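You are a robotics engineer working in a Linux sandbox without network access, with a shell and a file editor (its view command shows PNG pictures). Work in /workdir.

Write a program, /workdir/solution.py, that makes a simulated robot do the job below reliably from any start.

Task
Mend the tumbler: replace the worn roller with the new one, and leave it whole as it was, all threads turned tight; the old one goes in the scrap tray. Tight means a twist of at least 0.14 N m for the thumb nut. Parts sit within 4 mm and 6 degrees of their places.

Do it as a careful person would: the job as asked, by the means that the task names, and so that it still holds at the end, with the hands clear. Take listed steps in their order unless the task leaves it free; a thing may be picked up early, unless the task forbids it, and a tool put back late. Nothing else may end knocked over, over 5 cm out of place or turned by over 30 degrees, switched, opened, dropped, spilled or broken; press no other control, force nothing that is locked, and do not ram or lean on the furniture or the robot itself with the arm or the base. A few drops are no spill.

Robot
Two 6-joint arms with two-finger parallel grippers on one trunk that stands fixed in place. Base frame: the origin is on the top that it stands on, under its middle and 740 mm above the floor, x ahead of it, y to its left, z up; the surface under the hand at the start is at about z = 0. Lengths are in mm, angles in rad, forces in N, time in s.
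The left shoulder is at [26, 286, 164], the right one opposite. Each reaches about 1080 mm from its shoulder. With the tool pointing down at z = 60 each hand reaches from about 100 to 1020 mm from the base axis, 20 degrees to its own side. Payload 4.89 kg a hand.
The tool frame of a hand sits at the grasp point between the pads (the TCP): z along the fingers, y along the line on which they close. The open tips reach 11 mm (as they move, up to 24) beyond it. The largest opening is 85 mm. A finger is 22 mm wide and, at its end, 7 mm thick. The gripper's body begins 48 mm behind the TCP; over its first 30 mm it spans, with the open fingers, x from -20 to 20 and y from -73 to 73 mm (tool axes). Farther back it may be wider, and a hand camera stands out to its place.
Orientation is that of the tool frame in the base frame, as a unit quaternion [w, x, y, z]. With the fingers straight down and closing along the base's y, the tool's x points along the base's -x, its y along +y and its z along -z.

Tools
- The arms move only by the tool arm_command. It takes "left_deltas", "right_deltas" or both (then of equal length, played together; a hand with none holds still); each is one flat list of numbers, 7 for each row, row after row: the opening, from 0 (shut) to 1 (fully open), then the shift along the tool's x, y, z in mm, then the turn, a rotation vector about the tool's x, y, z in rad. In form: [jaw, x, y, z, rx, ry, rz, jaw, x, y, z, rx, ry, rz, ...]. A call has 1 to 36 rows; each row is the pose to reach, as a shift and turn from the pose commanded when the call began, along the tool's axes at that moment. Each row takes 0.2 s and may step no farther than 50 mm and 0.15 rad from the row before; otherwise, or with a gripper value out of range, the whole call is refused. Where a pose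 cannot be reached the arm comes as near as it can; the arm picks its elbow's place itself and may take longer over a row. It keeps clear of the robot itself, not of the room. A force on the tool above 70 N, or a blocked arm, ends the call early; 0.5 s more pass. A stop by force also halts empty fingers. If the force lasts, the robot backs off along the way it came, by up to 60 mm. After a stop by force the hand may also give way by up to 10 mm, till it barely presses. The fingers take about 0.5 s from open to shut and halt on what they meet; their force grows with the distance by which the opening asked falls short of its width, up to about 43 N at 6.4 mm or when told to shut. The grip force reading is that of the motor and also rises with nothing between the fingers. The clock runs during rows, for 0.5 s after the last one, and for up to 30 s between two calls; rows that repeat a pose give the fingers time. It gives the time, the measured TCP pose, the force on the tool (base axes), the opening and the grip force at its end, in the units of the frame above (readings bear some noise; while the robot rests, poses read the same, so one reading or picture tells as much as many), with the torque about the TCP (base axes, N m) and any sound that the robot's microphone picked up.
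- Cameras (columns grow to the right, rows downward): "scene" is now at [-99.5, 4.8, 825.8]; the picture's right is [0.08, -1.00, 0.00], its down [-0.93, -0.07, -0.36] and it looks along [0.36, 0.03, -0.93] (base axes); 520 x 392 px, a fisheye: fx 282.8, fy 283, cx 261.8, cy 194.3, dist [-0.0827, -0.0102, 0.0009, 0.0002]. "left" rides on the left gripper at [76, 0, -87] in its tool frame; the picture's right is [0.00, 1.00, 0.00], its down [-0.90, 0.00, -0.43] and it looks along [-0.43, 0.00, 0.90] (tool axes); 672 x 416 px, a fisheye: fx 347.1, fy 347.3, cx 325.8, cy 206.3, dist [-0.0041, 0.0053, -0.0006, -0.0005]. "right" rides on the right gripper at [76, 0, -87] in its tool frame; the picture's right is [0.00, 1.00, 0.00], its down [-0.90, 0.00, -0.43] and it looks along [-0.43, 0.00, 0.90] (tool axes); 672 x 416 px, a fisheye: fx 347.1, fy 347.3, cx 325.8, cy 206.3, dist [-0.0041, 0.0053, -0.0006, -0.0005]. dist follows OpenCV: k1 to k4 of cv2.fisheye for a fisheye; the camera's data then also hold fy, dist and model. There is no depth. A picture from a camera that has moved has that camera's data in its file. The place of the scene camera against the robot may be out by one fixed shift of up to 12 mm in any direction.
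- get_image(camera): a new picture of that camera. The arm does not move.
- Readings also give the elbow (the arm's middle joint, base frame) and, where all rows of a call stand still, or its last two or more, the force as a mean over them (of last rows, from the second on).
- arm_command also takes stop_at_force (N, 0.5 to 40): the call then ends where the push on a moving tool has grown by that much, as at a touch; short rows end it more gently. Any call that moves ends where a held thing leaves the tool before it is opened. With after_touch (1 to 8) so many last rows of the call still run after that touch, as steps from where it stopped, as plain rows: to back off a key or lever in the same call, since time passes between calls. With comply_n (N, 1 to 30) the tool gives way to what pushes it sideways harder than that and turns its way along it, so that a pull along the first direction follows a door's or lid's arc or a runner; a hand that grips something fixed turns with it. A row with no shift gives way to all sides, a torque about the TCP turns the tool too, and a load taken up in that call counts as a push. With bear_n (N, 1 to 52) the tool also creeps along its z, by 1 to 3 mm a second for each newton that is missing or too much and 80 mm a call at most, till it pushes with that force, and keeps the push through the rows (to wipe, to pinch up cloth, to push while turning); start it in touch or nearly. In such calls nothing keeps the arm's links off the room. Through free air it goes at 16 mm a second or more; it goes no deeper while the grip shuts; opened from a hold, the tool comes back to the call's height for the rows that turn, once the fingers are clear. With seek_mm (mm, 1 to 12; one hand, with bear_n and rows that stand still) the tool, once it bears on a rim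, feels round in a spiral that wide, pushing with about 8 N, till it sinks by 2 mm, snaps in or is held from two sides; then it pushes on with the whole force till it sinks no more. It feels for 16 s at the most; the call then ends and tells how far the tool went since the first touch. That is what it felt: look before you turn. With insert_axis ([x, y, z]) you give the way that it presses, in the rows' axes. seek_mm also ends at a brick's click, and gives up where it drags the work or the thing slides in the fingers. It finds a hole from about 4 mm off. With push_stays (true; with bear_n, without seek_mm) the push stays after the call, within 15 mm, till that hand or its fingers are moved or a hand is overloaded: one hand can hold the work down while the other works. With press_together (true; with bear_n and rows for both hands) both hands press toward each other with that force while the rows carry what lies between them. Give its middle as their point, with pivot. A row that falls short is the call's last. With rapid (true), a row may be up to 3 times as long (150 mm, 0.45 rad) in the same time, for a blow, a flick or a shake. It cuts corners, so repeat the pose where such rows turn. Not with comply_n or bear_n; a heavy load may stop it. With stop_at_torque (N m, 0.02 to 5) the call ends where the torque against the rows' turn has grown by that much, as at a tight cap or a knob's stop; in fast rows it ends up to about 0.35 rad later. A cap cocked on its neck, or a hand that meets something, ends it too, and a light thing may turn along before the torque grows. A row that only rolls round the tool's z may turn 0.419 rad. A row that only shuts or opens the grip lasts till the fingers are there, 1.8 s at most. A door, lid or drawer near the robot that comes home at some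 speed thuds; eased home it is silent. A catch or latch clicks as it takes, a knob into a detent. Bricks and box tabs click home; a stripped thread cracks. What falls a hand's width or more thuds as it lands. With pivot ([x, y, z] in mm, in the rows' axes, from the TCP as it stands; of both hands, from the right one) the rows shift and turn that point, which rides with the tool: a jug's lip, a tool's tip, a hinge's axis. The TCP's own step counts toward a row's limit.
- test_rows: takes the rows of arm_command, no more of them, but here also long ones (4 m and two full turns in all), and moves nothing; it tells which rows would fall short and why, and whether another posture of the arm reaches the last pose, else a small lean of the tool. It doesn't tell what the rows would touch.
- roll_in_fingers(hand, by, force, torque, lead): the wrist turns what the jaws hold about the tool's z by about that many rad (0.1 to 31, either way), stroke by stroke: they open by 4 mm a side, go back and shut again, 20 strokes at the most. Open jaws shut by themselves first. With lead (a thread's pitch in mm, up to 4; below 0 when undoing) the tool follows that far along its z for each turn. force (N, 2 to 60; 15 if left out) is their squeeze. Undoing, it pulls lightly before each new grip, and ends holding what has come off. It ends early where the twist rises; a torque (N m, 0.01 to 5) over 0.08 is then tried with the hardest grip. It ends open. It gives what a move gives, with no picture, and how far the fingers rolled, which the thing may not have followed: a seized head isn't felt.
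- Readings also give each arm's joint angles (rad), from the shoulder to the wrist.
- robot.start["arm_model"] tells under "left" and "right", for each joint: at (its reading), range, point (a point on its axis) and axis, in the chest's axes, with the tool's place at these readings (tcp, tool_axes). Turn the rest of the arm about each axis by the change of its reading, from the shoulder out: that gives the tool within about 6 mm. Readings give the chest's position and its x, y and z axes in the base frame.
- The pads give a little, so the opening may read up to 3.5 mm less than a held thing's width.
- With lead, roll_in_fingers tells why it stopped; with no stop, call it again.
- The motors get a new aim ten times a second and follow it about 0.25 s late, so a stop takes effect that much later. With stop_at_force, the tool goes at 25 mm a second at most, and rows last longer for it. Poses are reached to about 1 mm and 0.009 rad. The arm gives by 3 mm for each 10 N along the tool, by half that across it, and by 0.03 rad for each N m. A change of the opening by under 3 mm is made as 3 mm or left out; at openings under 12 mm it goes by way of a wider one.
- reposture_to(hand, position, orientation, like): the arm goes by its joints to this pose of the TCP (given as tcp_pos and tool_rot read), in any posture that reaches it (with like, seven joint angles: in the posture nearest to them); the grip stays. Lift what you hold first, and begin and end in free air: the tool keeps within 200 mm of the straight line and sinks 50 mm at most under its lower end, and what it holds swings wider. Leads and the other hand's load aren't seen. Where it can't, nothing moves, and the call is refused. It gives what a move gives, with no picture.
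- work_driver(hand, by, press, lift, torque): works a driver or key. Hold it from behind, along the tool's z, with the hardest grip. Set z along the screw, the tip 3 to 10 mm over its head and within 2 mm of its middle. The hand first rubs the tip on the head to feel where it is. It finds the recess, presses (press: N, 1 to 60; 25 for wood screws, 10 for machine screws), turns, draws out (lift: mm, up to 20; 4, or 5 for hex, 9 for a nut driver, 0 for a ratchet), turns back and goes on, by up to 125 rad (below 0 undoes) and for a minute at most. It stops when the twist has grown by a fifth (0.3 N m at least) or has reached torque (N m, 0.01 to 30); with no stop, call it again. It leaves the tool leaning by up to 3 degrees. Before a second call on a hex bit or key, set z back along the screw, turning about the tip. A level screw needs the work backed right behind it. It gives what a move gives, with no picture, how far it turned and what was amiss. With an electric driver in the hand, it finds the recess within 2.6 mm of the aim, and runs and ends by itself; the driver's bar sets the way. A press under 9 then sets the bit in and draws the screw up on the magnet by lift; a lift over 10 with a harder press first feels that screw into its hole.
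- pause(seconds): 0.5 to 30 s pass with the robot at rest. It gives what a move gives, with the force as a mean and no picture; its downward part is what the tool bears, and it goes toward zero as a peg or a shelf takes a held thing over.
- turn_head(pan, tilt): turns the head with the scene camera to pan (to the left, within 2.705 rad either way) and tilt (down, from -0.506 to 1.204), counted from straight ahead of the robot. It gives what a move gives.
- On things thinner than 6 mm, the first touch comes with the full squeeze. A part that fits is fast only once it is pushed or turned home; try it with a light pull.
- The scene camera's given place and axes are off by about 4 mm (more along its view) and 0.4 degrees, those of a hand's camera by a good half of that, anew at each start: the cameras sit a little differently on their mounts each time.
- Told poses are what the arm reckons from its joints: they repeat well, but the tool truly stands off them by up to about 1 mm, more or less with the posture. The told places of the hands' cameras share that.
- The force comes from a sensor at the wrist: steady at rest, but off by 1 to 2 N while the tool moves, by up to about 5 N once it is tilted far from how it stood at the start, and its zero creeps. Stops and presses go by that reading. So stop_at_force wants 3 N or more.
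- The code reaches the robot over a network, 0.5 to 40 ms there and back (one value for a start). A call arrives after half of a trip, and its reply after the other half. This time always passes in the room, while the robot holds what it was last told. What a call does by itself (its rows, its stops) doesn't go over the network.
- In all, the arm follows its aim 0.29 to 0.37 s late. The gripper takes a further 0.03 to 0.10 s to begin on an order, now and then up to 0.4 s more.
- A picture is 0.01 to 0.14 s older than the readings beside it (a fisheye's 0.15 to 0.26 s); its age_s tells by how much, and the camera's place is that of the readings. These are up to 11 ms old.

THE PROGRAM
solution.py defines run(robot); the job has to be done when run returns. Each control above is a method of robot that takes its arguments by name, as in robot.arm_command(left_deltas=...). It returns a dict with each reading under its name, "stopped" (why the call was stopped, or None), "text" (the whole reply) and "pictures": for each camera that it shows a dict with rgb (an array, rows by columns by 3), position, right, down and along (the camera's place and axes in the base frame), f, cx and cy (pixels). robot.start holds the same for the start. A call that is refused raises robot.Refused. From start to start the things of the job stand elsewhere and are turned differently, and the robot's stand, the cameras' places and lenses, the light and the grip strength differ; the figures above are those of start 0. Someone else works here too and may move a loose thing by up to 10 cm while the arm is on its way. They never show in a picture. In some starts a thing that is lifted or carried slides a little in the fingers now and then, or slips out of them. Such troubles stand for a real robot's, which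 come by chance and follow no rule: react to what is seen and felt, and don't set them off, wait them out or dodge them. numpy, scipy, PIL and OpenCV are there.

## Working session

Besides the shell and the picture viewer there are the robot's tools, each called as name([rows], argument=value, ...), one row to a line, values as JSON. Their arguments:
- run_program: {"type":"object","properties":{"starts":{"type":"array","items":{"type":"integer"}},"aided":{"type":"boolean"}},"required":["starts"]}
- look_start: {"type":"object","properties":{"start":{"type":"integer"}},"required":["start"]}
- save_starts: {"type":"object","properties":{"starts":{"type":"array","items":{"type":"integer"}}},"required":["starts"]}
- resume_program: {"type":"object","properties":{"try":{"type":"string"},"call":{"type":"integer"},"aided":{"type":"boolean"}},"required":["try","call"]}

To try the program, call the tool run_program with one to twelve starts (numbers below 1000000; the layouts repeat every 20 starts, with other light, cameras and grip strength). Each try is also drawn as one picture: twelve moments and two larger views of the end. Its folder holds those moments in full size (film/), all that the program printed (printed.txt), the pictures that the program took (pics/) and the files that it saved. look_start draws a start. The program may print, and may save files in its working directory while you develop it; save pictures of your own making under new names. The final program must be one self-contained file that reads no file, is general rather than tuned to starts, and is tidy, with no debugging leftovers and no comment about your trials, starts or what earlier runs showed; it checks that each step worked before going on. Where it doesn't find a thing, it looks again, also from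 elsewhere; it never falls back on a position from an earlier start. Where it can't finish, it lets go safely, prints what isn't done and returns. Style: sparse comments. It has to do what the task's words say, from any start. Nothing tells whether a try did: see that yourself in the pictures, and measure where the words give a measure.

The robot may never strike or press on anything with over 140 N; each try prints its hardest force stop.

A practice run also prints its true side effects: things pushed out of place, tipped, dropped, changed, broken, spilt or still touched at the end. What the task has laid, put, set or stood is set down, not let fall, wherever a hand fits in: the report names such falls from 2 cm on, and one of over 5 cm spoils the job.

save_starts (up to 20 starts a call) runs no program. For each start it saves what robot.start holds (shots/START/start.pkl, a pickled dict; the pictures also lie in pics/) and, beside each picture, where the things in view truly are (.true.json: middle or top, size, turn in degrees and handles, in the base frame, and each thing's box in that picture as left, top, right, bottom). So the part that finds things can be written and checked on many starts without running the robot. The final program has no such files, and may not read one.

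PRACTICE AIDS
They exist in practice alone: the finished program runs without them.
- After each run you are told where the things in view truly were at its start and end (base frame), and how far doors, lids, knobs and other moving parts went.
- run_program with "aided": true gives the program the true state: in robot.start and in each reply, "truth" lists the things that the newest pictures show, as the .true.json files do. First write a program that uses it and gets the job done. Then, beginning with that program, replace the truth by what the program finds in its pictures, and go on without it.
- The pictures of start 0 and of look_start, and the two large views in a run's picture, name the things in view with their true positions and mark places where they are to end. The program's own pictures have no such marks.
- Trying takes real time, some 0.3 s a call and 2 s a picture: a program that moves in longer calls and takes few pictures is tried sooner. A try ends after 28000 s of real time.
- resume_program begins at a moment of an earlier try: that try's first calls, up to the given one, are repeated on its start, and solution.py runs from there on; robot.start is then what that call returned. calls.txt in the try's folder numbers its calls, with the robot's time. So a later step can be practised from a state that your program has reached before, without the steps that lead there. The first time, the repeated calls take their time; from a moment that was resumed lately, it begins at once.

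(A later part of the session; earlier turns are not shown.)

run_program(starts=[302,307,311,312,303,305,308,314,316,319])

```text
start 302: the program ran to its end; ended at 1266 s after 331 calls; force stops 0; side effects: none; picture: runs/041_start302/film.png
truly, at the start (base frame, mm): rock tumbler base middle [190.0, 2.0, 51.0], turned -66.0 degrees; black idle roller middle [208.0, 15.0, 70.0], turned -66.0 degrees; new roller middle [198.0, 231.0, 16.0], turned -44.0 degrees; bearing keeper middle [162.0, 63.0, 83.0], turned -66.0 degrees; bearing keeper middle [213.0, -50.0, 83.0], turned -66.0 degrees; tumbler barrel middle [188.0, 6.0, 101.0], turned -66.0 degrees; thumb nut middle [213.0, -50.0, 97.0], turned -66.0 degrees; worn roller middle [170.0, -7.0, 70.0], turned -66.0 degrees; scrap tray top [351.0, 215.0, 4.0], turned -90.0 degrees; leaflet middle [559.0, -24.0, 133.0], turned -86.0 degrees; scrap tray middle [351.0, 215.0, 14.0], turned -90.0 degrees
truly, at the end (base frame, mm): rock tumbler base middle [187.0, 0.0, 51.0], turned -66.0 degrees; black idle roller middle [206.0, 13.0, 70.0], turned -66.0 degrees; new roller middle [167.0, -9.0, 70.0], turned -66.0 degrees; bearing keeper middle [161.0, 62.0, 83.0], turned -66.0 degrees; bearing keeper middle [211.0, -52.0, 83.0], turned -66.0 degrees; tumbler barrel middle [185.0, 5.0, 100.0], turned -66.0 degrees; thumb nut middle [160.0, 62.0, 97.0], turned 110.0 degrees; thumb nut middle [210.0, -52.0, 97.0], turned -161.0 degrees; worn roller middle [352.0, 213.0, 16.0], turned -90.0 degrees; scrap tray top [351.0, 215.0, 4.0], turned -90.0 degrees; purple amethyst sprig middle [438.0, -440.0, 36.0], turned -90.0 degrees; orange carnelian sprig middle [377.0, -440.0, 36.0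], turned -90.0 degrees; red garnet sprig middle [438.0, -500.0, 36.0], turned -90.0 degrees; green aventurine sprig middle [377.0, -500.0, 36.0], turned -90.0 degrees; orange carnelian sprig middle [316.0, -440.0, 36.0], turned -90.0 degrees; yellow citrine sprig middle [316.0, -500.0, 36.0], turned -90.0 degrees
install new roller: it slipped out of the fingers
The tumbler is mended.

start 307: the program ran to its end; ended at 1299 s after 335 calls; force stops 0; side effects: none; picture: runs/041_start307/film.png
truly, at the start (base frame, mm): rock tumbler base middle [238.0, -20.0, 51.0], turned -53.0 degrees; black idle roller middle [253.0, -3.0, 70.0], turned -53.0 degrees; new roller middle [267.0, 244.0, 12.0], turned 90.0 degrees; bearing keeper middle [198.0, 34.0, 83.0], turned -53.0 degrees; bearing keeper middle [272.0, -66.0, 83.0], turned -53.0 degrees; tumbler barrel middle [235.0, -16.0, 101.0], turned -53.0 degrees; thumb nut middle [198.0, 34.0, 97.0], turned -53.0 degrees; thumb nut middle [272.0, -66.0, 97.0], turned -53.0 degrees; worn roller middle [220.0, -33.0, 70.0], turned -53.0 degrees; scrap tray top [401.0, 165.0, 4.0], turned -90.0 degrees; leaflet middle [615.0, -107.0, 133.0], turned -88.0 degrees; scrap tray middle [401.0, 165.0, 14.0], turned -90.0 degrees; steel parts tray middle [351.0, -295.0, 7.0], turned -90.0 degrees; roller cradle middle [309.0, 197.0, 13.0], turned -88.0 degrees
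truly, at the end (base frame, mm): rock tumbler base middle [235.0, -23.0, 51.0], turned -54.0 degrees; black idle roller middle [251.0, -6.0, 70.0], turned -54.0 degrees; new roller middle [217.0, -36.0, 70.0], turned -54.0 degrees; bearing keeper middle [196.0, 31.0, 83.0], turned -54.0 degrees; bearing keeper middle [269.0, -69.0, 83.0], turned -54.0 degrees; tumbler barrel middle [233.0, -20.0, 100.0], turned -54.0 degrees; thumb nut middle [196.0, 31.0, 97.0], turned 106.0 degrees; thumb nut middle [269.0, -69.0, 97.0], turned -164.0 degrees; worn roller middle [403.0, 168.0, 16.0], turned 90.0 degrees; scrap tray top [401.0, 165.0, 4.0], turned -90.0 degrees; orange carnelian sprig middle [427.0, -490.0, 36.0], turned -90.0 degrees; orange carnelian sprig middle [366.0, -490.0, 36.0], turned -90.0 degrees; purple amethyst sprig middle [488.0, -490.0, 36.0], turned -90.0 degrees; green aventurine sprig middle [305.0, -490.0, 36.0], turned -90.0 degrees; green aventurine sprig middle [427.0, -550.0, 36.0], turned -90.0 degrees; yellow citrine sprig middle [366.0, -550.0, 36.0], turned -90.0 degrees
install new roller: the fingers met something
The tumbler is mended.

start 311: the program ran to its end; ended at 1268 s after 336 calls; force stops 0; side effects: none; picture: runs/041_start311/film.png
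truly, at the start (base frame, mm): rock tumbler base middle [197.0, -89.0, 51.0], turned -78.0 degrees; black idle roller middle [217.0, -80.0, 70.0], turned -78.0 degrees; new roller middle [161.0, 156.0, 12.0], turned 79.0 degrees; bearing keeper middle [183.0, -23.0, 83.0], turned -78.0 degrees; bearing keeper middle [208.0, -145.0, 83.0], turned -78.0 degrees; tumbler barrel middle [196.0, -84.0, 101.0], turned -78.0 degrees; thumb nut middle [183.0, -23.0, 97.0], turned -78.0 degrees; worn roller middle [175.0, -93.0, 70.0], turned -78.0 degrees; scrap tray top [351.0, 165.0, 4.0], turned -90.0 degrees; purple amethyst sprig middle [438.0, -490.0, 36.0], turned -90.0 degrees; leaflet middle [580.0, -600.0, 133.0], turned -90.0 degrees; leaflet middle [532.0, -53.0, 133.0], turned -86.0 degrees; red garnet sprig middle [438.0, -550.0, 36.0], turned -90.0 degrees; orange carnelian sprig middle [377.0, -490.0, 36.0], turned -90.0 degrees; scrap tray middle [351.0, 165.0, 14.0], turned -90.0 degrees; green aventurine sprig middle [377.0, -550.0, 36.0], turned -90.0 degrees
truly, at the end (base frame, mm): rock tumbler base middle [194.0, -90.0, 51.0], turned -79.0 degrees; black idle roller middle [214.0, -81.0, 70.0], turned -79.0 degrees; new roller middle [172.0, -94.0, 70.0], turned -79.0 degrees; bearing keeper middle [181.0, -24.0, 83.0], turned -79.0 degrees; bearing keeper middle [204.0, -146.0, 83.0], turned -79.0 degrees; tumbler barrel middle [192.0, -84.0, 100.0], turned -79.0 degrees; thumb nut middle [181.0, -24.0, 97.0], turned -100.0 degrees; thumb nut middle [204.0, -146.0, 97.0], turned -9.0 degrees; worn roller middle [351.0, 169.0, 16.0], turned 89.0 degrees; scrap tray top [351.0, 165.0, 4.0], turned -90.0 degrees; purple amethyst sprig middle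 [438.0, -490.0, 36.0], turned -90.0 degrees; orange carnelian sprig middle [377.0, -490.0, 36.0], turned -90.0 degrees; orange carnelian sprig middle [316.0, -490.0, 36.0], turned -90.0 degrees; red garnet sprig middle [438.0, -550.0, 36.0], turned -90.0 degrees; green aventurine sprig middle [377.0, -550.0, 36.0], turned -90.0 degrees; yellow citrine sprig middle [316.0, -550.0, 36.0], turned -90.0 degrees
install new roller: the fingers met something
The tumbler is mended.

start 312: the program ran to its end; ended at 1255 s after 319 calls; force stops 0; side effects: none; picture: runs/041_start312/film.png
truly, at the start (base frame, mm): rock tumbler base middle [140.0, -16.0, 51.0], turned -78.0 degrees; black idle roller middle [160.0, -7.0, 70.0], turned -78.0 degrees; new roller middle [220.0, 191.0, 16.0], turned -22.0 degrees; bearing keeper middle [126.0, 50.0, 83.0], turned -78.0 degrees; bearing keeper middle [152.0, -72.0, 83.0], turned -78.0 degrees; tumbler barrel middle [139.0, -11.0, 101.0], turned -78.0 degrees; worn roller middle [118.0, -21.0, 70.0], turned -78.0 degrees; scrap tray top [368.0, -14.0, 4.0], turned 82.0 degrees; leaflet middle [542.0, -21.0, 133.0], turned -91.0 degrees; scrap tray middle [368.0, -14.0, 14.0], turned 82.0 degrees; steel parts tray middle [301.0, -295.0, 7.0], turned -90.0 degrees; purple amethyst sprig middle [438.0, -490.0, 36.0], turned -90.0 degrees; orange carnelian sprig middle [377.0, -490.0, 36.0], turned -90.0 degrees; orange carnelian sprig middle [316.0, -490.0, 36.0], turned -90.0 degrees; red garnet sprig middle [438.0, -550.0, 36.0], turned -90.0 degrees
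truly, at the end (base frame, mm): rock tumbler base middle [138.0, -18.0, 51.0], turned -78.0 degrees; black idle roller middle [159.0, -7.0, 70.0], turned -78.0 degrees; new roller middle [116.0, -22.0, 70.0], turned -78.0 degrees; bearing keeper middle [125.0, 49.0, 83.0], turned -77.0 degrees; bearing keeper middle [149.0, -74.0, 83.0], turned -78.0 degrees; tumbler barrel middle [137.0, -11.0, 100.0], turned -78.0 degrees; thumb nut middle [150.0, -74.0, 97.0], turned 167.0 degrees; worn roller middle [370.0, -12.0, 16.0], turned 82.0 degrees; scrap tray top [368.0, -14.0, 4.0], turned 82.0 degrees; purple amethyst sprig middle [438.0, -490.0, 36.0], turned -90.0 degrees; orange carnelian sprig middle [377.0, -490.0, 36.0], turned -90.0 degrees; orange carnelian sprig middle [316.0, -490.0, 36.0], turned -90.0 degrees; red garnet sprig middle [438.0, -550.0, 36.0], turned -90.0 degrees; green aventurine sprig middle [377.0, -550.0, 36.0], turned -90.0 degrees; yellow citrine sprig middle [316.0, -550.0, 36.0], turned -90.0 degrees; green aventurine sprig middle [255.0, -490.0, 36.0], turned -90.0 degrees
The tumbler is mended.

start 303: the program ran to its end; ended at 1245 s after 334 calls; force stops 0; side effects: none; picture: runs/041_start303/film.png
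truly, at the start (base frame, mm): rock tumbler base middle [278.0, -74.0, 51.0], turned -98.0 degrees; black idle roller middle [301.0, -73.0, 70.0], turned -98.0 degrees; new roller middle [78.0, 143.0, 12.0], turned 85.0 degrees; bearing keeper middle [287.0, -8.0, 83.0], turned -98.0 degrees; bearing keeper middle [271.0, -131.0, 83.0], turned -98.0 degrees; tumbler barrel middle [279.0, -69.0, 101.0], turned -98.0 degrees; thumb nut middle [287.0, -8.0, 97.0], turned -98.0 degrees; thumb nut middle [271.0, -131.0, 97.0], turned -98.0 degrees; worn roller middle [257.0, -71.0, 70.0], turned -98.0 degrees; scrap tray top [401.0, 165.0, 4.0], turned -90.0 degrees; leaflet middle [581.0, -61.0, 133.0], turned -87.0 degrees; purple amethyst sprig middle [488.0, -490.0, 36.0], turned -90.0 degrees; scrap tray middle [401.0, 165.0, 14.0], turned -90.0 degrees; orange carnelian sprig middle [427.0, -490.0, 36.0], turned -90.0 degrees; steel parts tray middle [351.0, -295.0, 7.0], turned -90.0 degrees; red garnet sprig middle [488.0, -550.0, 36.0], turned -90.0 degrees
truly, at the end (base frame, mm): rock tumbler base middle [276.0, -75.0, 51.0], turned -98.0 degrees; black idle roller middle [299.0, -73.0, 70.0], turned -98.0 degrees; new roller middle [254.0, -71.0, 70.0], turned -98.0 degrees; bearing keeper middle [285.0, -8.0, 83.0], turned -98.0 degrees; bearing keeper middle [268.0, -132.0, 83.0], turned -98.0 degrees; tumbler barrel middle [277.0, -71.0, 100.0], turned -98.0 degrees; thumb nut middle [285.0, -8.0, 97.0], turned -130.0 degrees; thumb nut middle [268.0, -131.0, 97.0], turned 80.0 degrees; worn roller middle [401.0, 160.0, 16.0], turned -90.0 degrees; scrap tray top [401.0, 165.0, 4.0], turned -90.0 degrees; orange carnelian sprig middle [427.0,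 -490.0, 36.0], turned -90.0 degrees; orange carnelian sprig middle [366.0, -490.0, 36.0], turned -90.0 degrees; purple amethyst sprig middle [488.0, -490.0, 36.0], turned -90.0 degrees; green aventurine sprig middle [305.0, -490.0, 36.0], turned -90.0 degrees; green aventurine sprig middle [427.0, -550.0, 36.0], turned -90.0 degrees; yellow citrine sprig middle [366.0, -550.0, 36.0], turned -90.0 degrees
The tumbler is mended.

start 305: the program ran to its end; ended at 1224 s after 319 calls; force stops 0; side effects: none; picture: runs/041_start305/film.png
truly, at the start (base frame, mm): rock tumbler base middle [264.0, -80.0, 51.0], turned -82.0 degrees; black idle roller middle [286.0, -73.0, 70.0], turned -82.0 degrees; new roller middle [379.0, -80.0, 12.0], turned 95.0 degrees; bearing keeper middle [256.0, -14.0, 83.0], turned -82.0 degrees; bearing keeper middle [272.0, -137.0, 83.0], turned -82.0 degrees; tumbler barrel middle [264.0, -75.0, 101.0], turned -82.0 degrees; thumb nut middle [256.0, -14.0, 97.0], turned -82.0 degrees; thumb nut middle [272.0, -137.0, 97.0], turned -82.0 degrees; worn roller middle [243.0, -83.0, 70.0], turned -82.0 degrees; scrap tray top [401.0, 165.0, 4.0], turned -90.0 degrees; scrap tray middle [401.0, 165.0, 14.0], turned -90.0 degrees; leaflet middle [593.0, -108.0, 133.0], turned -87.0 degrees; purple amethyst sprig middle [488.0, -490.0, 36.0], turned -90.0 degrees; leaflet middle [630.0, -600.0, 133.0], turned -90.0 degrees; red garnet sprig middle [488.0, -550.0, 36.0], turned -90.0 degrees; orange carnelian sprig middle [427.0, -490.0, 36.0], turned -90.0 degrees
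truly, at the end (base frame, mm): rock tumbler base middle [262.0, -81.0, 51.0], turned -83.0 degrees; black idle roller middle [284.0, -74.0, 70.0], turned -83.0 degrees; new roller middle [240.0, -84.0, 70.0], turned -83.0 degrees; bearing keeper middle [255.0, -14.0, 83.0], turned -83.0 degrees; bearing keeper middle [269.0, -138.0, 83.0], turned -83.0 degrees; tumbler barrel middle [262.0, -76.0, 100.0], turned -83.0 degrees; thumb nut middle [254.0, -15.0, 97.0], turned 157.0 degrees; thumb nut middle [269.0, -138.0, 97.0], turned -13.0 degrees; worn roller middle [401.0, 167.0, 16.0], turned 90.0 degrees; scrap tray top [401.0, 165.0, 4.0], turned -90.0 degrees; orange carnelian sprig middle [427.0, -490.0, 36.0], turned -90.0 degrees; orange carnelian sprig middle [366.0, -490.0, 36.0], turned -90.0 degrees; purple amethyst sprig middle [488.0, -490.0, 36.0], turned -90.0 degrees; green aventurine sprig middle [305.0, -490.0, 36.0], turned -90.0 degrees; green aventurine sprig middle [427.0, -550.0, 36.0], turned -90.0 degrees; yellow citrine sprig middle [366.0, -550.0, 36.0], turned -90.0 degrees
The tumbler is mended.

start 308: the program ran to its end; ended at 1236 s after 326 calls; force stops 0; side effects: none; picture: runs/041_start308/film.png
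truly, at the start (base frame, mm): rock tumbler base middle [417.0, -61.0, 51.0], turned -81.0 degrees; black idle roller middle [438.0, -53.0, 70.0], turned -81.0 degrees; new roller middle [226.0, 224.0, 12.0], turned -83.0 degrees; bearing keeper middle [406.0, 5.0, 83.0], turned -81.0 degrees; bearing keeper middle [426.0, -117.0, 83.0], turned -81.0 degrees; tumbler barrel middle [416.0, -56.0, 101.0], turned -81.0 degrees; thumb nut middle [406.0, 5.0, 97.0], turned -81.0 degrees; thumb nut middle [426.0, -117.0, 97.0], turned -81.0 degrees; worn roller middle [395.0, -64.0, 70.0], turned -81.0 degrees; scrap tray top [401.0, 165.0, 4.0], turned -90.0 degrees; leaflet middle [615.0, -39.0, 133.0], turned -89.0 degrees; steel parts tray middle [351.0, -295.0, 7.0], turned -90.0 degrees; scrap tray middle [401.0, 165.0, 14.0], turned -90.0 degrees; purple amethyst sprig middle [488.0, -490.0, 36.0], turned -90.0 degrees; orange carnelian sprig middle [427.0, -490.0, 36.0], turned -90.0 degrees; orange carnelian sprig middle [366.0, -490.0, 36.0], turned -90.0 degrees
truly, at the end (base frame, mm): rock tumbler base middle [415.0, -62.0, 51.0], turned -81.0 degrees; black idle roller middle [436.0, -53.0, 70.0], turned -81.0 degrees; new roller middle [393.0, -65.0, 70.0], turned -81.0 degrees; bearing keeper middle [404.0, 5.0, 83.0], turned -81.0 degrees; bearing keeper middle [424.0, -119.0, 83.0], turned -80.0 degrees; tumbler barrel middle [414.0, -57.0, 100.0], turned -81.0 degrees; thumb nut middle [404.0, 4.0, 97.0], turned 78.0 degrees; thumb nut middle [424.0, -118.0, 97.0], turned -100.0 degrees; worn roller middle [403.0, 162.0, 16.0], turned -90.0 degrees; scrap tray top [401.0, 165.0, 4.0], turned -90.0 degrees; orange carnelian sprig middle [427.0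, -490.0, 36.0], turned -90.0 degrees; orange carnelian sprig middle [366.0, -490.0, 36.0], turned -90.0 degrees; purple amethyst sprig middle [488.0, -490.0, 36.0], turned -90.0 degrees; green aventurine sprig middle [305.0, -490.0, 36.0], turned -90.0 degrees; green aventurine sprig middle [427.0, -550.0, 36.0], turned -90.0 degrees; yellow citrine sprig middle [366.0, -550.0, 36.0], turned -90.0 degrees
The tumbler is mended.

start 314: the program ran to its end; ended at 1258 s after 316 calls; force stops 0; side effects: none; picture: runs/041_start314/film.png
truly, at the start (base frame, mm): rock tumbler base middle [399.0, -74.0, 51.0], turned -95.0 degrees; black idle roller middle [422.0, -72.0, 70.0], turned -95.0 degrees; new roller middle [156.0, 85.0, 12.0], turned 86.0 degrees; bearing keeper middle [405.0, -7.0, 83.0], turned -95.0 degrees; bearing keeper middle [394.0, -131.0, 83.0], turned -95.0 degrees; tumbler barrel middle [400.0, -69.0, 101.0], turned -95.0 degrees; thumb nut middle [405.0, -8.0, 97.0], turned -95.0 degrees; thumb nut middle [394.0, -131.0, 97.0], turned -95.0 degrees; worn roller middle [378.0, -72.0, 70.0], turned -95.0 degrees; scrap tray top [375.0, 184.0, 4.0], turned 94.0 degrees; scrap tray middle [375.0, 184.0, 14.0], turned 94.0 degrees; leaflet middle [601.0, -51.0, 133.0], turned -91.0 degrees; steel parts tray middle [351.0, -295.0, 7.0], turned -90.0 degrees; purple amethyst sprig middle [488.0, -490.0, 36.0], turned -90.0 degrees; orange carnelian sprig middle [427.0, -490.0, 36.0], turned -90.0 degrees; roller cradle middle [219.0, 62.0, 13.0], turned -129.0 degrees
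truly, at the end (base frame, mm): rock tumbler base middle [396.0, -75.0, 51.0], turned -96.0 degrees; black idle roller middle [419.0, -73.0, 70.0], turned -96.0 degrees; new roller middle [374.0, -72.0, 70.0], turned -96.0 degrees; bearing keeper middle [403.0, -8.0, 83.0], turned -96.0 degrees; bearing keeper middle [390.0, -132.0, 83.0], turned -96.0 degrees; tumbler barrel middle [397.0, -70.0, 100.0], turned -96.0 degrees; thumb nut middle [403.0, -8.0, 97.0], turned 80.0 degrees; thumb nut middle [390.0, -132.0, 97.0], turned -100.0 degrees; worn roller middle [375.0, 189.0, 16.0], turned 94.0 degrees; scrap tray top [375.0, 184.0, 4.0], turned 93.0 degrees; orange carnelian sprig middle [427.0, -490.0, 36.0], turned -90.0 degrees; orange carnelian sprig middle [366.0, -490.0, 36.0], turned -90.0 degrees; purple amethyst sprig middle [488.0, -490.0, 36.0], turned -90.0 degrees; green aventurine sprig middle [305.0, -490.0, 36.0], turned -90.0 degrees; green aventurine sprig middle [427.0, -550.0, 36.0], turned -90.0 degrees; yellow citrine sprig middle [366.0, -550.0, 36.0], turned -90.0 degrees
The tumbler is mended.

start 316: the program ran to its end; ended at 1271 s after 330 calls; force stops 0; side effects: none; picture: runs/041_start316/film.png
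truly, at the start (base frame, mm): rock tumbler base middle [279.0, -58.0, 51.0], turned -86.0 degrees; black idle roller middle [301.0, -52.0, 70.0], turned -86.0 degrees; new roller middle [188.0, 163.0, 12.0], turned 52.0 degrees; bearing keeper middle [274.0, 9.0, 83.0], turned -85.0 degrees; bearing keeper middle [284.0, -116.0, 83.0], turned -86.0 degrees; tumbler barrel middle [279.0, -53.0, 101.0], turned -86.0 degrees; thumb nut middle [274.0, 8.0, 97.0], turned -86.0 degrees; thumb nut middle [284.0, -115.0, 97.0], turned -86.0 degrees; worn roller middle [258.0, -60.0, 70.0], turned -86.0 degrees; scrap tray top [401.0, 165.0, 4.0], turned -90.0 degrees; leaflet middle [585.0, 58.0, 133.0], turned -98.0 degrees; steel parts tray middle [351.0, -295.0, 7.0], turned -90.0 degrees; scrap tray middle [401.0, 165.0, 14.0], turned -90.0 degrees; purple amethyst sprig middle [488.0, -490.0, 36.0], turned -90.0 degrees; orange carnelian sprig middle [427.0, -490.0, 36.0], turned -90.0 degrees; orange carnelian sprig middle [366.0, -490.0, 36.0], turned -90.0 degrees
truly, at the end (base frame, mm): rock tumbler base middle [277.0, -59.0, 51.0], turned -86.0 degrees; black idle roller middle [299.0, -52.0, 70.0], turned -86.0 degrees; new roller middle [254.0, -60.0, 70.0], turned -86.0 degrees; bearing keeper middle [271.0, 9.0, 83.0], turned -85.0 degrees; bearing keeper middle [281.0, -115.0, 83.0], turned -85.0 degrees; tumbler barrel middle [276.0, -53.0, 100.0], turned -86.0 degrees; thumb nut middle [271.0, 8.0, 97.0], turned -102.0 degrees; thumb nut middle [281.0, -116.0, 97.0], turned -12.0 degrees; worn roller middle [403.0, 163.0, 16.0], turned -89.0 degrees; scrap tray top [401.0, 165.0, 4.0], turned -90.0 degrees; orange carnelian sprig middle [427.0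, -490.0, 36.0], turned -90.0 degrees; orange carnelian sprig middle [366.0, -490.0, 36.0], turned -90.0 degrees; purple amethyst sprig middle [488.0, -490.0, 36.0], turned -90.0 degrees; green aventurine sprig middle [305.0, -490.0, 36.0], turned -90.0 degrees; green aventurine sprig middle [427.0, -550.0, 36.0], turned -90.0 degrees; yellow citrine sprig middle [366.0, -550.0, 36.0], turned -90.0 degrees
The tumbler is mended.

start 319: the program ran to its end; ended at 1237 s after 332 calls; force stops 0; side effects: none; picture: runs/041_start319/film.png
truly, at the start (base frame, mm): rock tumbler base middle [225.0, -81.0, 51.0], turned -131.0 degrees; black idle roller middle [245.0, -92.0, 70.0], turned -131.0 degrees; new roller middle [116.0, 141.0, 12.0], turned -109.0 degrees; bearing keeper middle [269.0, -30.0, 83.0], turned -131.0 degrees; bearing keeper middle [188.0, -125.0, 83.0], turned -131.0 degrees; tumbler barrel middle [229.0, -78.0, 101.0], turned -131.0 degrees; thumb nut middle [269.0, -30.0, 97.0], turned -131.0 degrees; thumb nut middle [188.0, -125.0, 97.0], turned -131.0 degrees; worn roller middle [209.0, -67.0, 70.0], turned -131.0 degrees; scrap tray top [301.0, 165.0, 4.0], turned -90.0 degrees; leaflet middle [509.0, 24.0, 133.0], turned -88.0 degrees; purple amethyst sprig middle [388.0, -490.0, 36.0], turned -90.0 degrees; scrap tray middle [301.0, 165.0, 14.0], turned -90.0 degrees; orange carnelian sprig middle [327.0, -490.0, 36.0], turned -90.0 degrees; steel parts tray middle [251.0, -295.0, 7.0], turned -90.0 degrees; red garnet sprig middle [388.0, -550.0, 36.0], turned -90.0 degrees
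truly, at the end (base frame, mm): rock tumbler base middle [224.0, -81.0, 51.0], turned -131.0 degrees; black idle roller middle [243.0, -93.0, 70.0], turned -131.0 degrees; new roller middle [207.0, -67.0, 70.0], turned -131.0 degrees; bearing keeper middle [268.0, -30.0, 83.0], turned -134.0 degrees; bearing keeper middle [186.0, -125.0, 83.0], turned -132.0 degrees; tumbler barrel middle [227.0, -78.0, 100.0], turned -131.0 degrees; thumb nut middle [268.0, -31.0, 97.0], turned -131.0 degrees; thumb nut middle [187.0, -125.0, 97.0], turned 140.0 degrees; worn roller middle [302.0, 170.0, 16.0], turned 90.0 degrees; scrap tray top [301.0, 165.0, 4.0], turned -90.0 degrees; purple amethyst sprig middle [388.0, -490.0, 36.0], turned -90.0 degrees; orange carnelian sprig middle [327.0, -490.0, 36.0], turned -90.0 degrees; red garnet sprig middle [388.0, -550.0, 36.0], turned -90.0 degrees; green aventurine sprig middle [327.0, -550.0, 36.0], turned -90.0 degrees; orange carnelian sprig middle [266.0, -490.0, 36.0], turned -90.0 degrees; leaflet middle [530.0, -600.0, 133.0], turned -90.0 degrees
install barrel: it is caught
The tumbler is mended.
```

```bash
cd /workdir && ls runs/041_start319 && for s in 302 307 311 312 319; do echo == $s; cat runs/041_start$s/printed.txt; done; sed -n 1,12p runs/041_start319/calls.txt | cut -c1-260; tail -45 runs/041_start319/calls.txt | cut -c1-220
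```

```text
calls.txt
film
film.png
pics
printed.txt
solution.py
== 302
install new roller: it slipped out of the fingers
The tumbler is mended.
== 307
install new roller: the fingers met something
The tumbler is mended.
== 311
install new roller: the fingers met something
The tumbler is mended.
== 312
The tumbler is mended.
== 319
install barrel: it is caught
The tumbler is mended.
1 2.3 s arm_command
2 4.5 s arm_command
3 5.8 s turn_head
4 5.8 s get_image
5 16.0 s arm_command
6 16.0 s get_image
7 22.4 s arm_command
8 22.4 s get_image
9 25.1 s arm_command
10 25.1 s get_image
11 27.8 s arm_command
12 27.8 s get_image
288 1170.1 s arm_command
289 1170.1 s get_image
290 1170.5 s test_rows
291 1173.0 s arm_command
292 1173.0 s get_image
293 1174.2 s arm_command
294 1175.7 s arm_command
295 1180.7 s arm_command
296 1180.7 s get_image
297 1182.1 s arm_command
298 1184.0 s arm_command
299 1185.2 s arm_command
300 1186.0 s arm_command
301 1187.0 s arm_command
302 1188.0 s arm_command
303 1190.4 s arm_command
304 1192.9 s pause
305 1193.2 s test_rows
306 1194.7 s arm_command
307 1194.7 s get_image
308 1196.3 s arm_command
309 1201.4 s arm_command
310 1201.4 s get_image
311 1202.8 s arm_command
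312 1204.7 s arm_command
313 1206.1 s arm_command
314 1208.1 s arm_command
315 1211.4 s arm_command
316 1211.4 s get_image
317 1212.9 s arm_command
318 1215.4 s arm_command
319 1218.5 s arm_command
320 1219.8 s arm_command
321 1221.0 s arm_command
322 1222.5 s arm_command
323 1224.3 s arm_command
324 1224.3 s get_image
325 1226.1 s arm_command
326 1229.2 s arm_command
327 1229.2 s test_rows
328 1231.8 s arm_command
329 1231.8 s get_image
330 1232.5 s get_image
331 1234.0 s arm_command
332 1236.7 s arm_command
```

```bash
cd /workdir && cat dev/job.py | sed -n 1,420p
```

```text
# ---------------------------------------------------------------- arms

class Setback(Exception):
    """A step went wrong, but may be tried again."""


class GiveUp(Exception):
    pass


RISE = np.eye(6)[2]
GAPE = 11
TIP_FROM, TIP_TO = -0.5, 0.8
Grasp = namedtuple('Grasp', 'shift turn roll pitch width tips')


def stance(p, yaw, roll=0.0, pitch=0.0):
    """A hand pose with the fingers down; at yaw 0 the camera is on the robot's side, and pitch lifts it."""
    return np.array([*p, yaw, roll, pitch], float)


def tool_pose(hand):
    return pose(hand[:3], rot(hand[3] * UP) @ rot(hand[4] * X) @ rot((np.pi + hand[5]) * Y))


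def raised(hand, height):
    """The pose drawn back along the fingers to at least a height."""
    axis = tool_pose(hand)[:3, 2]
    return hand + stance(axis / axis[2] * max(0, height - hand[2]), 0)


def opening(grasp):
    return min(grasp.width + GAPE, 85)


def closing(grasp):
    """The room that the gripper takes as it shuts."""
    return gripper_model(opening(grasp)) + gripper_model(grasp.width)


def alike(a, b):
    a, b = tool_pose(a), tool_pose(b)
    return np.linalg.norm((a - b)[:2, 3]) < 10 and abs(a[:, 1] @ b[:, 1]) > 0.92 and a[:, 2] @ b[:, 2] > 0.98


class Arm:
    NEAREST = 252  # of a low wrist to the arm's base
    WRIST = 270  # behind the TCP

    def __init__(self, robot, name):
        self.robot, self.name, self.side = robot, name, 1 if name == 'left' else -1
        self.base = np.array([60, 420 * self.side, 0])
        self.home = stance([420, 400 * self.side, 330], 0)
        self.mount = self.load = self.grasp = None
        self.read(robot.start)
        self.jaw, self.aim = min(self.gap, 85), self.measured()

    def read(self, reply):
        w, x, y, z = reply[self.name + '_tool_rot']
        self.T = pose(reply[self.name + '_tcp_pos'], Rotation.from_quat([x, y, z, w]).as_matrix())
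        self.gap, self.clock = reply[self.name + '_finger_gap'], reply['t']
        return reply

    def heading(self, p):
        """The yaw at which the wrist is in the middle of its range."""
        d = p[:2] - self.base[:2]
        return bearing(d) + self.side * np.arcsin(min(1, 134 / np.hypot(*d)))

    def stance(self, p, yaw, roll=0.0, pitch=0.0):
        middle = self.heading(p)
        return stance(p, middle + wrap(yaw - middle), roll, pitch)

    def measured(self):
        return self.stance(self.T[:3, 3], *Rotation.from_matrix(self.T[:3, :3] @ rot(np.pi * Y)).as_euler('ZXY'))

    def lean(self, p, yaw):
        """The roll and pitch that keep the wrist off the shoulder."""
        out = (p - self.base) * LEVEL
        along, across, _ = unit(out) @ rot(yaw * UP) * max(0, self.NEAREST + 12 - np.linalg.norm(out)) / self.WRIST
        return -np.arcsin(across), np.arcsin(along)

    def strain(self, points, R):
        """How far the wrist comes too near the shoulder, or leans out over the back of the bench."""
        wrist = points - self.WRIST * R[:, 2]
        return (np.maximum(0, self.NEAREST - np.linalg.norm((wrist - self.base) * LEVEL, axis=-1))
                + np.maximum(0, wrist[..., 0] - np.maximum(points[..., 0] + 30, 400)))

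    def path(self, targets, step, turn):
        points = [self.aim]
        for target in targets:
            way = target - points[-1]
            n = int(max(np.linalg.norm(way[:3]) / step, np.linalg.norm(way[3:]) / turn)) + 1
            points += list(points[-1] + np.outer(np.arange(1, n + 1) / n, way))
        return points[1:]

    def rows(self, points):
        numbers = []
        for point in points:
            step = np.linalg.inv(self.T) @ tool_pose(point)
            numbers += [self.jaw / 85, *step[:3, 3], *Rotation.from_matrix(step[:3, :3]).as_rotvec()]
        return {self.name + '_deltas': [float(v) for v in numbers]}

    def go(self, *targets, step=30, turn=0.12, **options):
        """Pass through the targets and settle; returns whether a force ended the move."""
        points = self.path(targets, step, turn) + [targets[-1]] * 2
        for k in range(0, len(points), 36):
            reply = self.read(self.robot.arm_command(**self.rows(points[k:k + 36]), **options))
            short = 'out of reach' in reply['text']
            self.aim = self.measured() if reply['stopped'] or short or 'bear_n' in options else points[k:k + 36][-1]
            if self.load and ('left the tool' in str(reply['stopped']) or self.gap < 0.8 * self.grasp.width - 1):
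                self.load.attach(None, lost=True)
                self.load = None
                raise Setback('it slipped out of the fingers')
            if short:
                raise Setback('the arm fell short')
            if reply['stopped']:
                return True
        return False

    def feel(self, target, step=5, force=5):
        return self.go(target, step=step, stop_at_force=force)

    def grip(self, jaw):
        jaw = min(jaw, 85)
        if abs(jaw - self.jaw) > 1:
            self.read(self.robot.arm_command(**{self.name + '_deltas': [float(jaw) / 85] + [0.0] * 6}))
            self.jaw = jaw

    def roll(self, way, **options):
        """Turn a nut along its 1 mm thread until it stops or comes off; returns which."""
        for _ in range(6):
            reply = self.read(self.robot.roll_in_fingers(hand=self.name, by=31 * way, force=40, lead=way, **options))
            self.aim, self.jaw = self.measured(), min(self.gap, 85)
            if reply['stopped']:
                break
        return reply['stopped'] or ''

    def route(self, start, target, height):
        """Up to a height and across, keeping off the shoulder."""
        a, b = raised(start, height), raised(target, height)
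        way = (b - a)[:2]
        middle = a + (b - a) * np.clip((self.base[:2] - a[:2]) @ way / (way @ way + 1e-9), 0, 1)
        out = middle[:2] - self.base[:2]
        if np.linalg.norm(out) > self.NEAREST or min(np.linalg.norm(middle - a), np.linalg.norm(middle - b)) < 20:
            return [a, b]
        middle[:2] = self.base[:2] + unit(out) * (self.NEAREST + 10)
        return [a, middle, b]

    def reaches(self, targets):
        return 'every row is in reach' in self.robot.test_rows(**self.rows(self.path(targets, 400, 1.5)))['text']

    def hang(self):
        """How far the fingers or their load reach below the TCP."""
        return max(25, self.T[2, 3] - hull(self.load.solids())[:, 2].min()) if self.load else 25

    def level(self):
        """The pitch at which the load is upright, where it is nearly so."""
        x, _, z = self.load.local[:3, 2] * -np.sign(self.load.local[2, 2])
        return np.arctan2(x, -z) if z < -0.75 else self.grasp.pitch

    def carrying(self, p, yaw, pitch):
        """The hand pose that brings the load's middle to a point."""
        offset = apply(tool_pose(stance(np.zeros(3), yaw, 0, pitch)), self.load.local[:3, 3])
        return self.stance(p - offset, yaw, 0, pitch)

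    def look(self):
        picture = self.robot.get_image(camera=self.name)['pictures'][self.name]
        return View(picture, np.eye(4) if self.mount is None else self.mount, placed(gripper_model(self.gap), self.T))


# ---------------------------------------------------------------- the job

TWIST = 0.22
FALLEN = 0.81  # how clearly a part that has fallen over shows, against an upright one
BLOCKED = 100
TRUNK = post('black', 85, (0, 800))
CIRCLE = np.array([rot(angle * UP) @ X for angle in np.linspace(0, 2 * np.pi, 30)])
TIME_LIMIT = 3600


class Job:
    def __init__(self, robot):
        self.robot, self.left, self.right = robot, Arm(robot, 'left'), Arm(robot, 'right')
        self.arms = [self.right, self.left]
        self.tumbler = Thing('tumbler', TUMBLER)
        self.tray, self.scrap = Thing('parts tray', PARTS_TRAY), Thing('scrap tray', SCRAP_TRAY)
        self.barrel = Thing('barrel', BARREL, pose([0, 0, 100.5]), (50, -51))
        self.nuts = [Thing('thumb nut', NUT, pose([x, 0, 97]), spot)
                     for x, spot in ((STUD_X, (78, 53)), (-STUD_X, (75, 12)))]
        self.keepers = [Thing('keeper', KEEPER, pose([x, 0, 83], rot(QUARTER * UP)), spot)
                        for x, spot in ((STUD_X, (-35, 56)), (-STUD_X, (-35, 6)))]
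        self.worn = Thing('worn roller', WORN_ROLLER, pose([0, -ROLLER_Y, 70]))
        self.new = Thing('new roller', NEW_ROLLER, self.worn.seat, (0, -10))
        self.fixtures = [self.tumbler, self.tray, self.scrap]
        self.parts = [self.barrel, *self.nuts, *self.keepers, self.worn, self.new]
        for part in self.parts[:-1]:
            part.parent, part.local, part.lost = self.tumbler, part.seat, False
        self.failed, self.amiss, self.slack_nuts, self.inspected = [], set(), set(), False

    @property
    def things(self):
        return [t for t in self.fixtures + self.parts if not t.lost and not getattr(t.parent, 'lost', False)]

    def standing(self, *but):
        """The solids of all that no hand holds."""
        return [s for t in self.things if t not in but and t.parent not in self.arms for s in t.solids()]

    # Moving about

    def height(self, arm):
        """The TCP's height at which fingers and load pass over everything."""
        return max([103] + [hull([s])[:, 2].max() for s in self.standing()]) + arm.hang() + 14

    def travel(self, arm, target):
        """Go to a pose, or as far over it as it takes to keep clear."""
        if target is not arm.home:
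            self.make_room(arm)
        way = arm.route(arm.aim, target, self.height(arm))
        if arm.load and arm.load.kind in (NUT, KEEPER):
            way = next((detour for detour in self.detours(way[0], way[-1]) if arm.reaches(detour)), way)
        if arm.go(*way, step=35 if arm.load else 48, turn=0.3, rapid=True):
            raise Setback('the hand met something on its way')

    def detours(self, a, b):
        """Ways over the tumbler's end and round it: a small part that fell into it would be hard to get out."""
        if self.tumbler.under(a[:3]) == self.tumbler.under(b[:3]):
            return []
        if self.tumbler.under(b[:3]):
            return [way[::-1] for way in self.detours(b, a)]
        end, ways = 120 * np.sign(apply(np.linalg.inv(self.tumbler.T), a[:3])[0]), []
        for side in (-80, 80):
            stops = [a[:3]]
            for corner in apply(self.tumbler.T, [[end, 0, a[2]], [end, side, a[2]], [-end, side, a[2]]]):
                if any(self.tumbler.under(p, 12) for p in np.linspace(stops[-1], b[:3], 30)):
                    stops.append(corner)
            stops = np.array(stops + [b[:3]])
            gone = np.r_[0, np.linalg.norm(np.diff(stops, axis=0), axis=1).cumsum()]
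            way = np.c_[stops, a[3:] + np.outer(gone / gone[-1], (b - a)[3:])]
            ways.append((gone[-1] + abs(stops[:, 0] - 280).max(), list(way)))
        return [way for _, way in sorted(ways, key=first)]

    def make_room(self, busy=None):
        for arm in self.arms:
            if arm is not busy and np.linalg.norm(arm.aim - arm.home) > 1:
                self.travel(arm, arm.home)

    def reaches(self, arm, *targets):
        if any(abs(target[3] - arm.heading(target)) > 2.9 for target in targets):
            return False
        self.make_room(arm)
        legs = zip([arm.aim, *targets], targets)
        return arm.reaches([hand for a, b in legs for hand in arm.route(a, b, self.height(arm)) + [b]])

    # Finding things

    def floor(self, p):
        """The height of what lies under a point."""
        heights = zip(self.fixtures, (DECK_Z, TRAY_FLOOR, TRAY_FLOOR))
        return next((height for fixture, height in heights if fixture.under(p)), 0)

    def plausible(self, view, thing, T):
        """Whether the view could show a thing here; a small one off the fixtures must have the mat round it."""
        eye, p, body = view.T[:3, 3], T[:3, 3], placed(thing.kind.model[:1], T)
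        scene = [s for t in self.things if thing not in (t, t.parent) for s in t.solids()] + view.blockers

        def in_sight(points):
            depths = cast(scene, eye, unit(points - eye)).min(0)
            return (depths > np.linalg.norm(points - eye, axis=1)) & view.shows(view.project(points))

        if thing in self.fixtures:
            return in_sight(hull(body)).mean() > 0.35
        core = hull([body[0]._replace(half=0.4 * body[0].half)])
        if clearance([s for s in scene if s.colour != 'steel'], core) < 0 or not in_sight(p[None])[0]:
            return False
        if self.floor(p) or thing.kind not in (NUT, KEEPER):
            return True
        ring = CIRCLE * [body[0].half[0] + 14, 26, 0] @ rot(bearing(T[:3, 0]) * UP).T + p * LEVEL
        mat, seen = sample(view.likeness('mat'), view.project(ring)[None])[0] > 0.25, in_sight(ring)
        return (mat & seen).sum() > max(10, (0.52 if thing.kind is NUT else 0.76) * seen.sum())

    def candidates(self, view, thing, centre, radius, count=2):
        model = thing.kind.model + [s for t in self.parts if t.parent is thing for s in placed(t.kind.model, t.local)]
        yaws, found = np.arange(0, thing.kind.turn, np.pi / 30), []
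        areas = [(0 if thing in self.fixtures else 2, centre, radius)]
        if thing in self.parts and not self.tumbler.lost and self.tumbler.under(centre, radius):
            areas += [(level, self.tumbler.p, 105) for level in (DECK_Z, 80)]
        for level, *area in areas:
            for rest, tilt in thing.kind.rests:
                lying = pose((level + rest) * UP, tilt)
                poses = (T @ lying for T in islice(search(view, placed(model, lying), *area, yaws), 12))
                poses = (T for T in poses if thing is self.tumbler or self.tumbler.under(T[:3, 3]) == (level > 2))
                found += islice((T for T in poses if self.plausible(view, thing, T)), count)
        return found

    def measure(self, view, thing, T):
        """Fit a loose thing from a guess, lying flat if it nearly does; returns its support and pose."""
        thing.T, thing.lost = T, False
        if thing in self.fixtures:
            thing.T = pose(thing.p * LEVEL, rot(thing.yaw * UP))
            return fit([view], {thing: slack(8, 8, 0.5, 0.03, 0.03, 5)}, self.things, 8)[0], thing.T
        support, T = fit([view], {thing: slack(5, 5, 3, 6, 6, 8)}, self.things, 5)[0], thing.T
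        for rest, tilt in thing.kind.rests if thing not in (self.new, self.worn) else []:
            R, p = T[:3, :3], T[:3, 3]
            lean, drop, ray = R @ tilt.T @ UP, p[2] - rest - self.floor(p), p - view.T[:3, 3]
            if lean[2] > 0.93 and abs(drop) < 8:
                thing.T = pose(p - ray * drop / ray[2], rot(np.cross(lean, UP)) @ R)
                support, = fit([view], {thing: slack(3, 3, 0.1, 0.1, 0.1, 3)}, self.things, 3)
                return support / (1 if tilt is UPRIGHT else FALLEN), thing.T
        return support, T

    def through_glare(self, view, keeper, guess):
        """Measure a keeper whose outline may be faint with glare; that counts only if its hole shows dark."""
        if abs(guess[2, 2]) < 0.7 or not self.tray.under(guess[:3, 3]):
            return 0, guess
        support, T = self.measure(view.stretched, keeper, guess)
        top, weight = (8, 1) if T[2, 2] > 0 else (-2, FALLEN)
        rings = apply(T, np.multiply.outer([1.6, 6], CIRCLE) + top * UP)
        hole, face = sample(view.tones, view.project(rings)).mean(2).min(1)
        return support * weight * (face > max(0.9, 1.18 * hole)), T

    def sight(self, view, thing, centre=None):
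        """Measure a thing where it was last seen or else wherever it has got to; returns the support, if any."""
        if thing.parent is self.tumbler:
            return self.sight(view, self.tumbler) and self.measure_seated(view, thing)
        before, lost = thing.local, thing.lost
        centre = thing.p if centre is None else centre
        support, T = (0, None) if lost else self.measure(view, thing, before)
        if thing.kind is KEEPER and not lost and support < KEEPER.sure:
            support, T = max((support, T), self.through_glare(view, thing, before), key=first)
        if lost and thing in self.parts:
            support, T = self.measure(view, thing, self.tumbler.T @ thing.perch)
            support *= self.plausible(view, thing, T)
        if support < thing.kind.sure or thing in (self.tray, self.scrap):
            guesses = self.candidates(view, thing, centre, 220 if lost else 130)
            if thing.kind.turn > np.pi:
                guesses += [guess @ pose(R=rot(np.pi * UP)) for guess in guesses]
            if thing is self.tray:
                guesses += [guess @ pose(12 * way) for guess in guesses[:1] for way in (X, -X, Y, -Y)]
            rivals = [self.measure(view, thing, guess) for guess in guesses]
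            if thing.kind is KEEPER and self.tray.under(centre, 130):
                guesses += self.candidates(view.stretched, thing, self.tray.p, 120, count=3)
                rivals += [self.through_glare(view, thing, guess) for guess in guesses]
            rival = max((r for r in rivals if self.plausible(view, thing, r[1])), key=first, default=(0, None))
            if rival[0] > 1.15 * support:
                support, T = rival
        if support < 0.66 * thing.kind.sure:
            thing.local, thing.lost = before, lost
            return 0
        flip = thing.kind.turn == np.pi and T[2, 2] > 0.7 and T[:3, 0] @ before[:3, 0] < 0
        thing.T = T @ pose(R=rot(flip * np.pi * UP))
        return support

    def measure_closely(self, view, part):
        """Whether a part shows clearly between the open fingers, where it is best seen which way up a keeper lies."""
        seen, flipped = part.T, part.T @ pose(R=UPSIDE_DOWN)
        support, T = self.measure(view, part, seen)
        if part.kind is KEEPER and seen[2, 2] > 0.7 and self.measure(view, part, flipped)[0] > max(1.15 * support, 0.3):
            raise Setback('it lies upside down')
        clear = support > 0.8 * part.kind.sure and np.linalg.norm((T - seen)[:3, 3]) < 6
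        part.T = T if clear else seen
        return clear

    def measure_seated(self, view, part):
        give = {'barrel': slack(5, 0.5, 1, 0.2, 0.5, 0.5), 'thumb nut': slack(0.3, 0.3, 4, 1, 1, 1),
                'keeper': slack(0.4, 0.4, 2, 0.5, 1, 3)}.get(part.name, slack(2, 0.3, 1, 0.1, 0.5, 0.3))
        return self.refine(view, part, give, 4)

    def refine(self, view, part, give, span):
        before = part.local
        support, = fit([view], {part: give}, self.things, span)
        if support > 0.55 * part.kind.sure:
            return support
        part.local = before
        return 0

    def views(self, arm, spot):
        """Pictures from where the hand is, if it points near a spot, and then from over it with the wrist turned."""
        if np.linalg.norm(apply(np.linalg.inv(arm.T), spot)[:2]) < 60:
            yield arm.look()
        for turn in (0, 2, -2):
            hand = stance(spot * LEVEL + 190 * UP, arm.heading(spot) + turn)
            if self.reaches(arm, hand):
                self.travel(arm, hand)
                yield arm.look()

    def find(self, arm, thing):
        """Look for a thing at its last place and then all over the table, till it is clearly seen."""
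        if not thing.lost and any(self.sight(view, thing) for view in self.views(arm, thing.p)):
            return
        thing.attach(None, lost=True)
        spots, sightings = grid([170, 340], [-300, -100, 100, 300], [0]).reshape(-1, 3), []
        for spot in [thing.p] + sorted(spots, key=lambda p: np.linalg.norm(p - thing.p)):
            for view in self.views(arm, spot):
                sightings.append((self.sight(view, thing, spot), thing.T))
                thing.lost = True
                if sightings[-1][0] > thing.kind.sure:
                    break
            support, T = max(sightings, key=first, default=(0, None))
            if support > 0.85 * thing.kind.sure:
                break
        if not support:
            raise GiveUp(f'the {thing.name} is nowhere to be seen')
        thing.T, thing.lost = T, False

    def survey(self):
        """Take hints from the head's camera where to look for things."""
        for arm in self.arms:
            arm.go(raised(arm.aim, arm.home[2]), arm.home, step=45)
        self.robot.turn_head(pan=0, tilt=1.2)
        view = View(self.robot.get_image(camera='scene')['pictures']['scene'])
        for thing in self.fixtures + [self.new]:
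            hints = (T for T in self.candidates(view, thing, thing.p, 380, count=4)
                     if all(np.linalg.norm(T[:3, 3] - arm.base) > 170 for arm in self.arms))
            thing.local = next(hints, thing.local)

    def calibrate(self, arm):
        """Find how the hand's camera really sits, from views of the tumbler with the wrist turned."""
        self.travel(arm, stance(self.tumbler.p + 240 * UP, arm.heading(self.tumbler.p) - 2))
```

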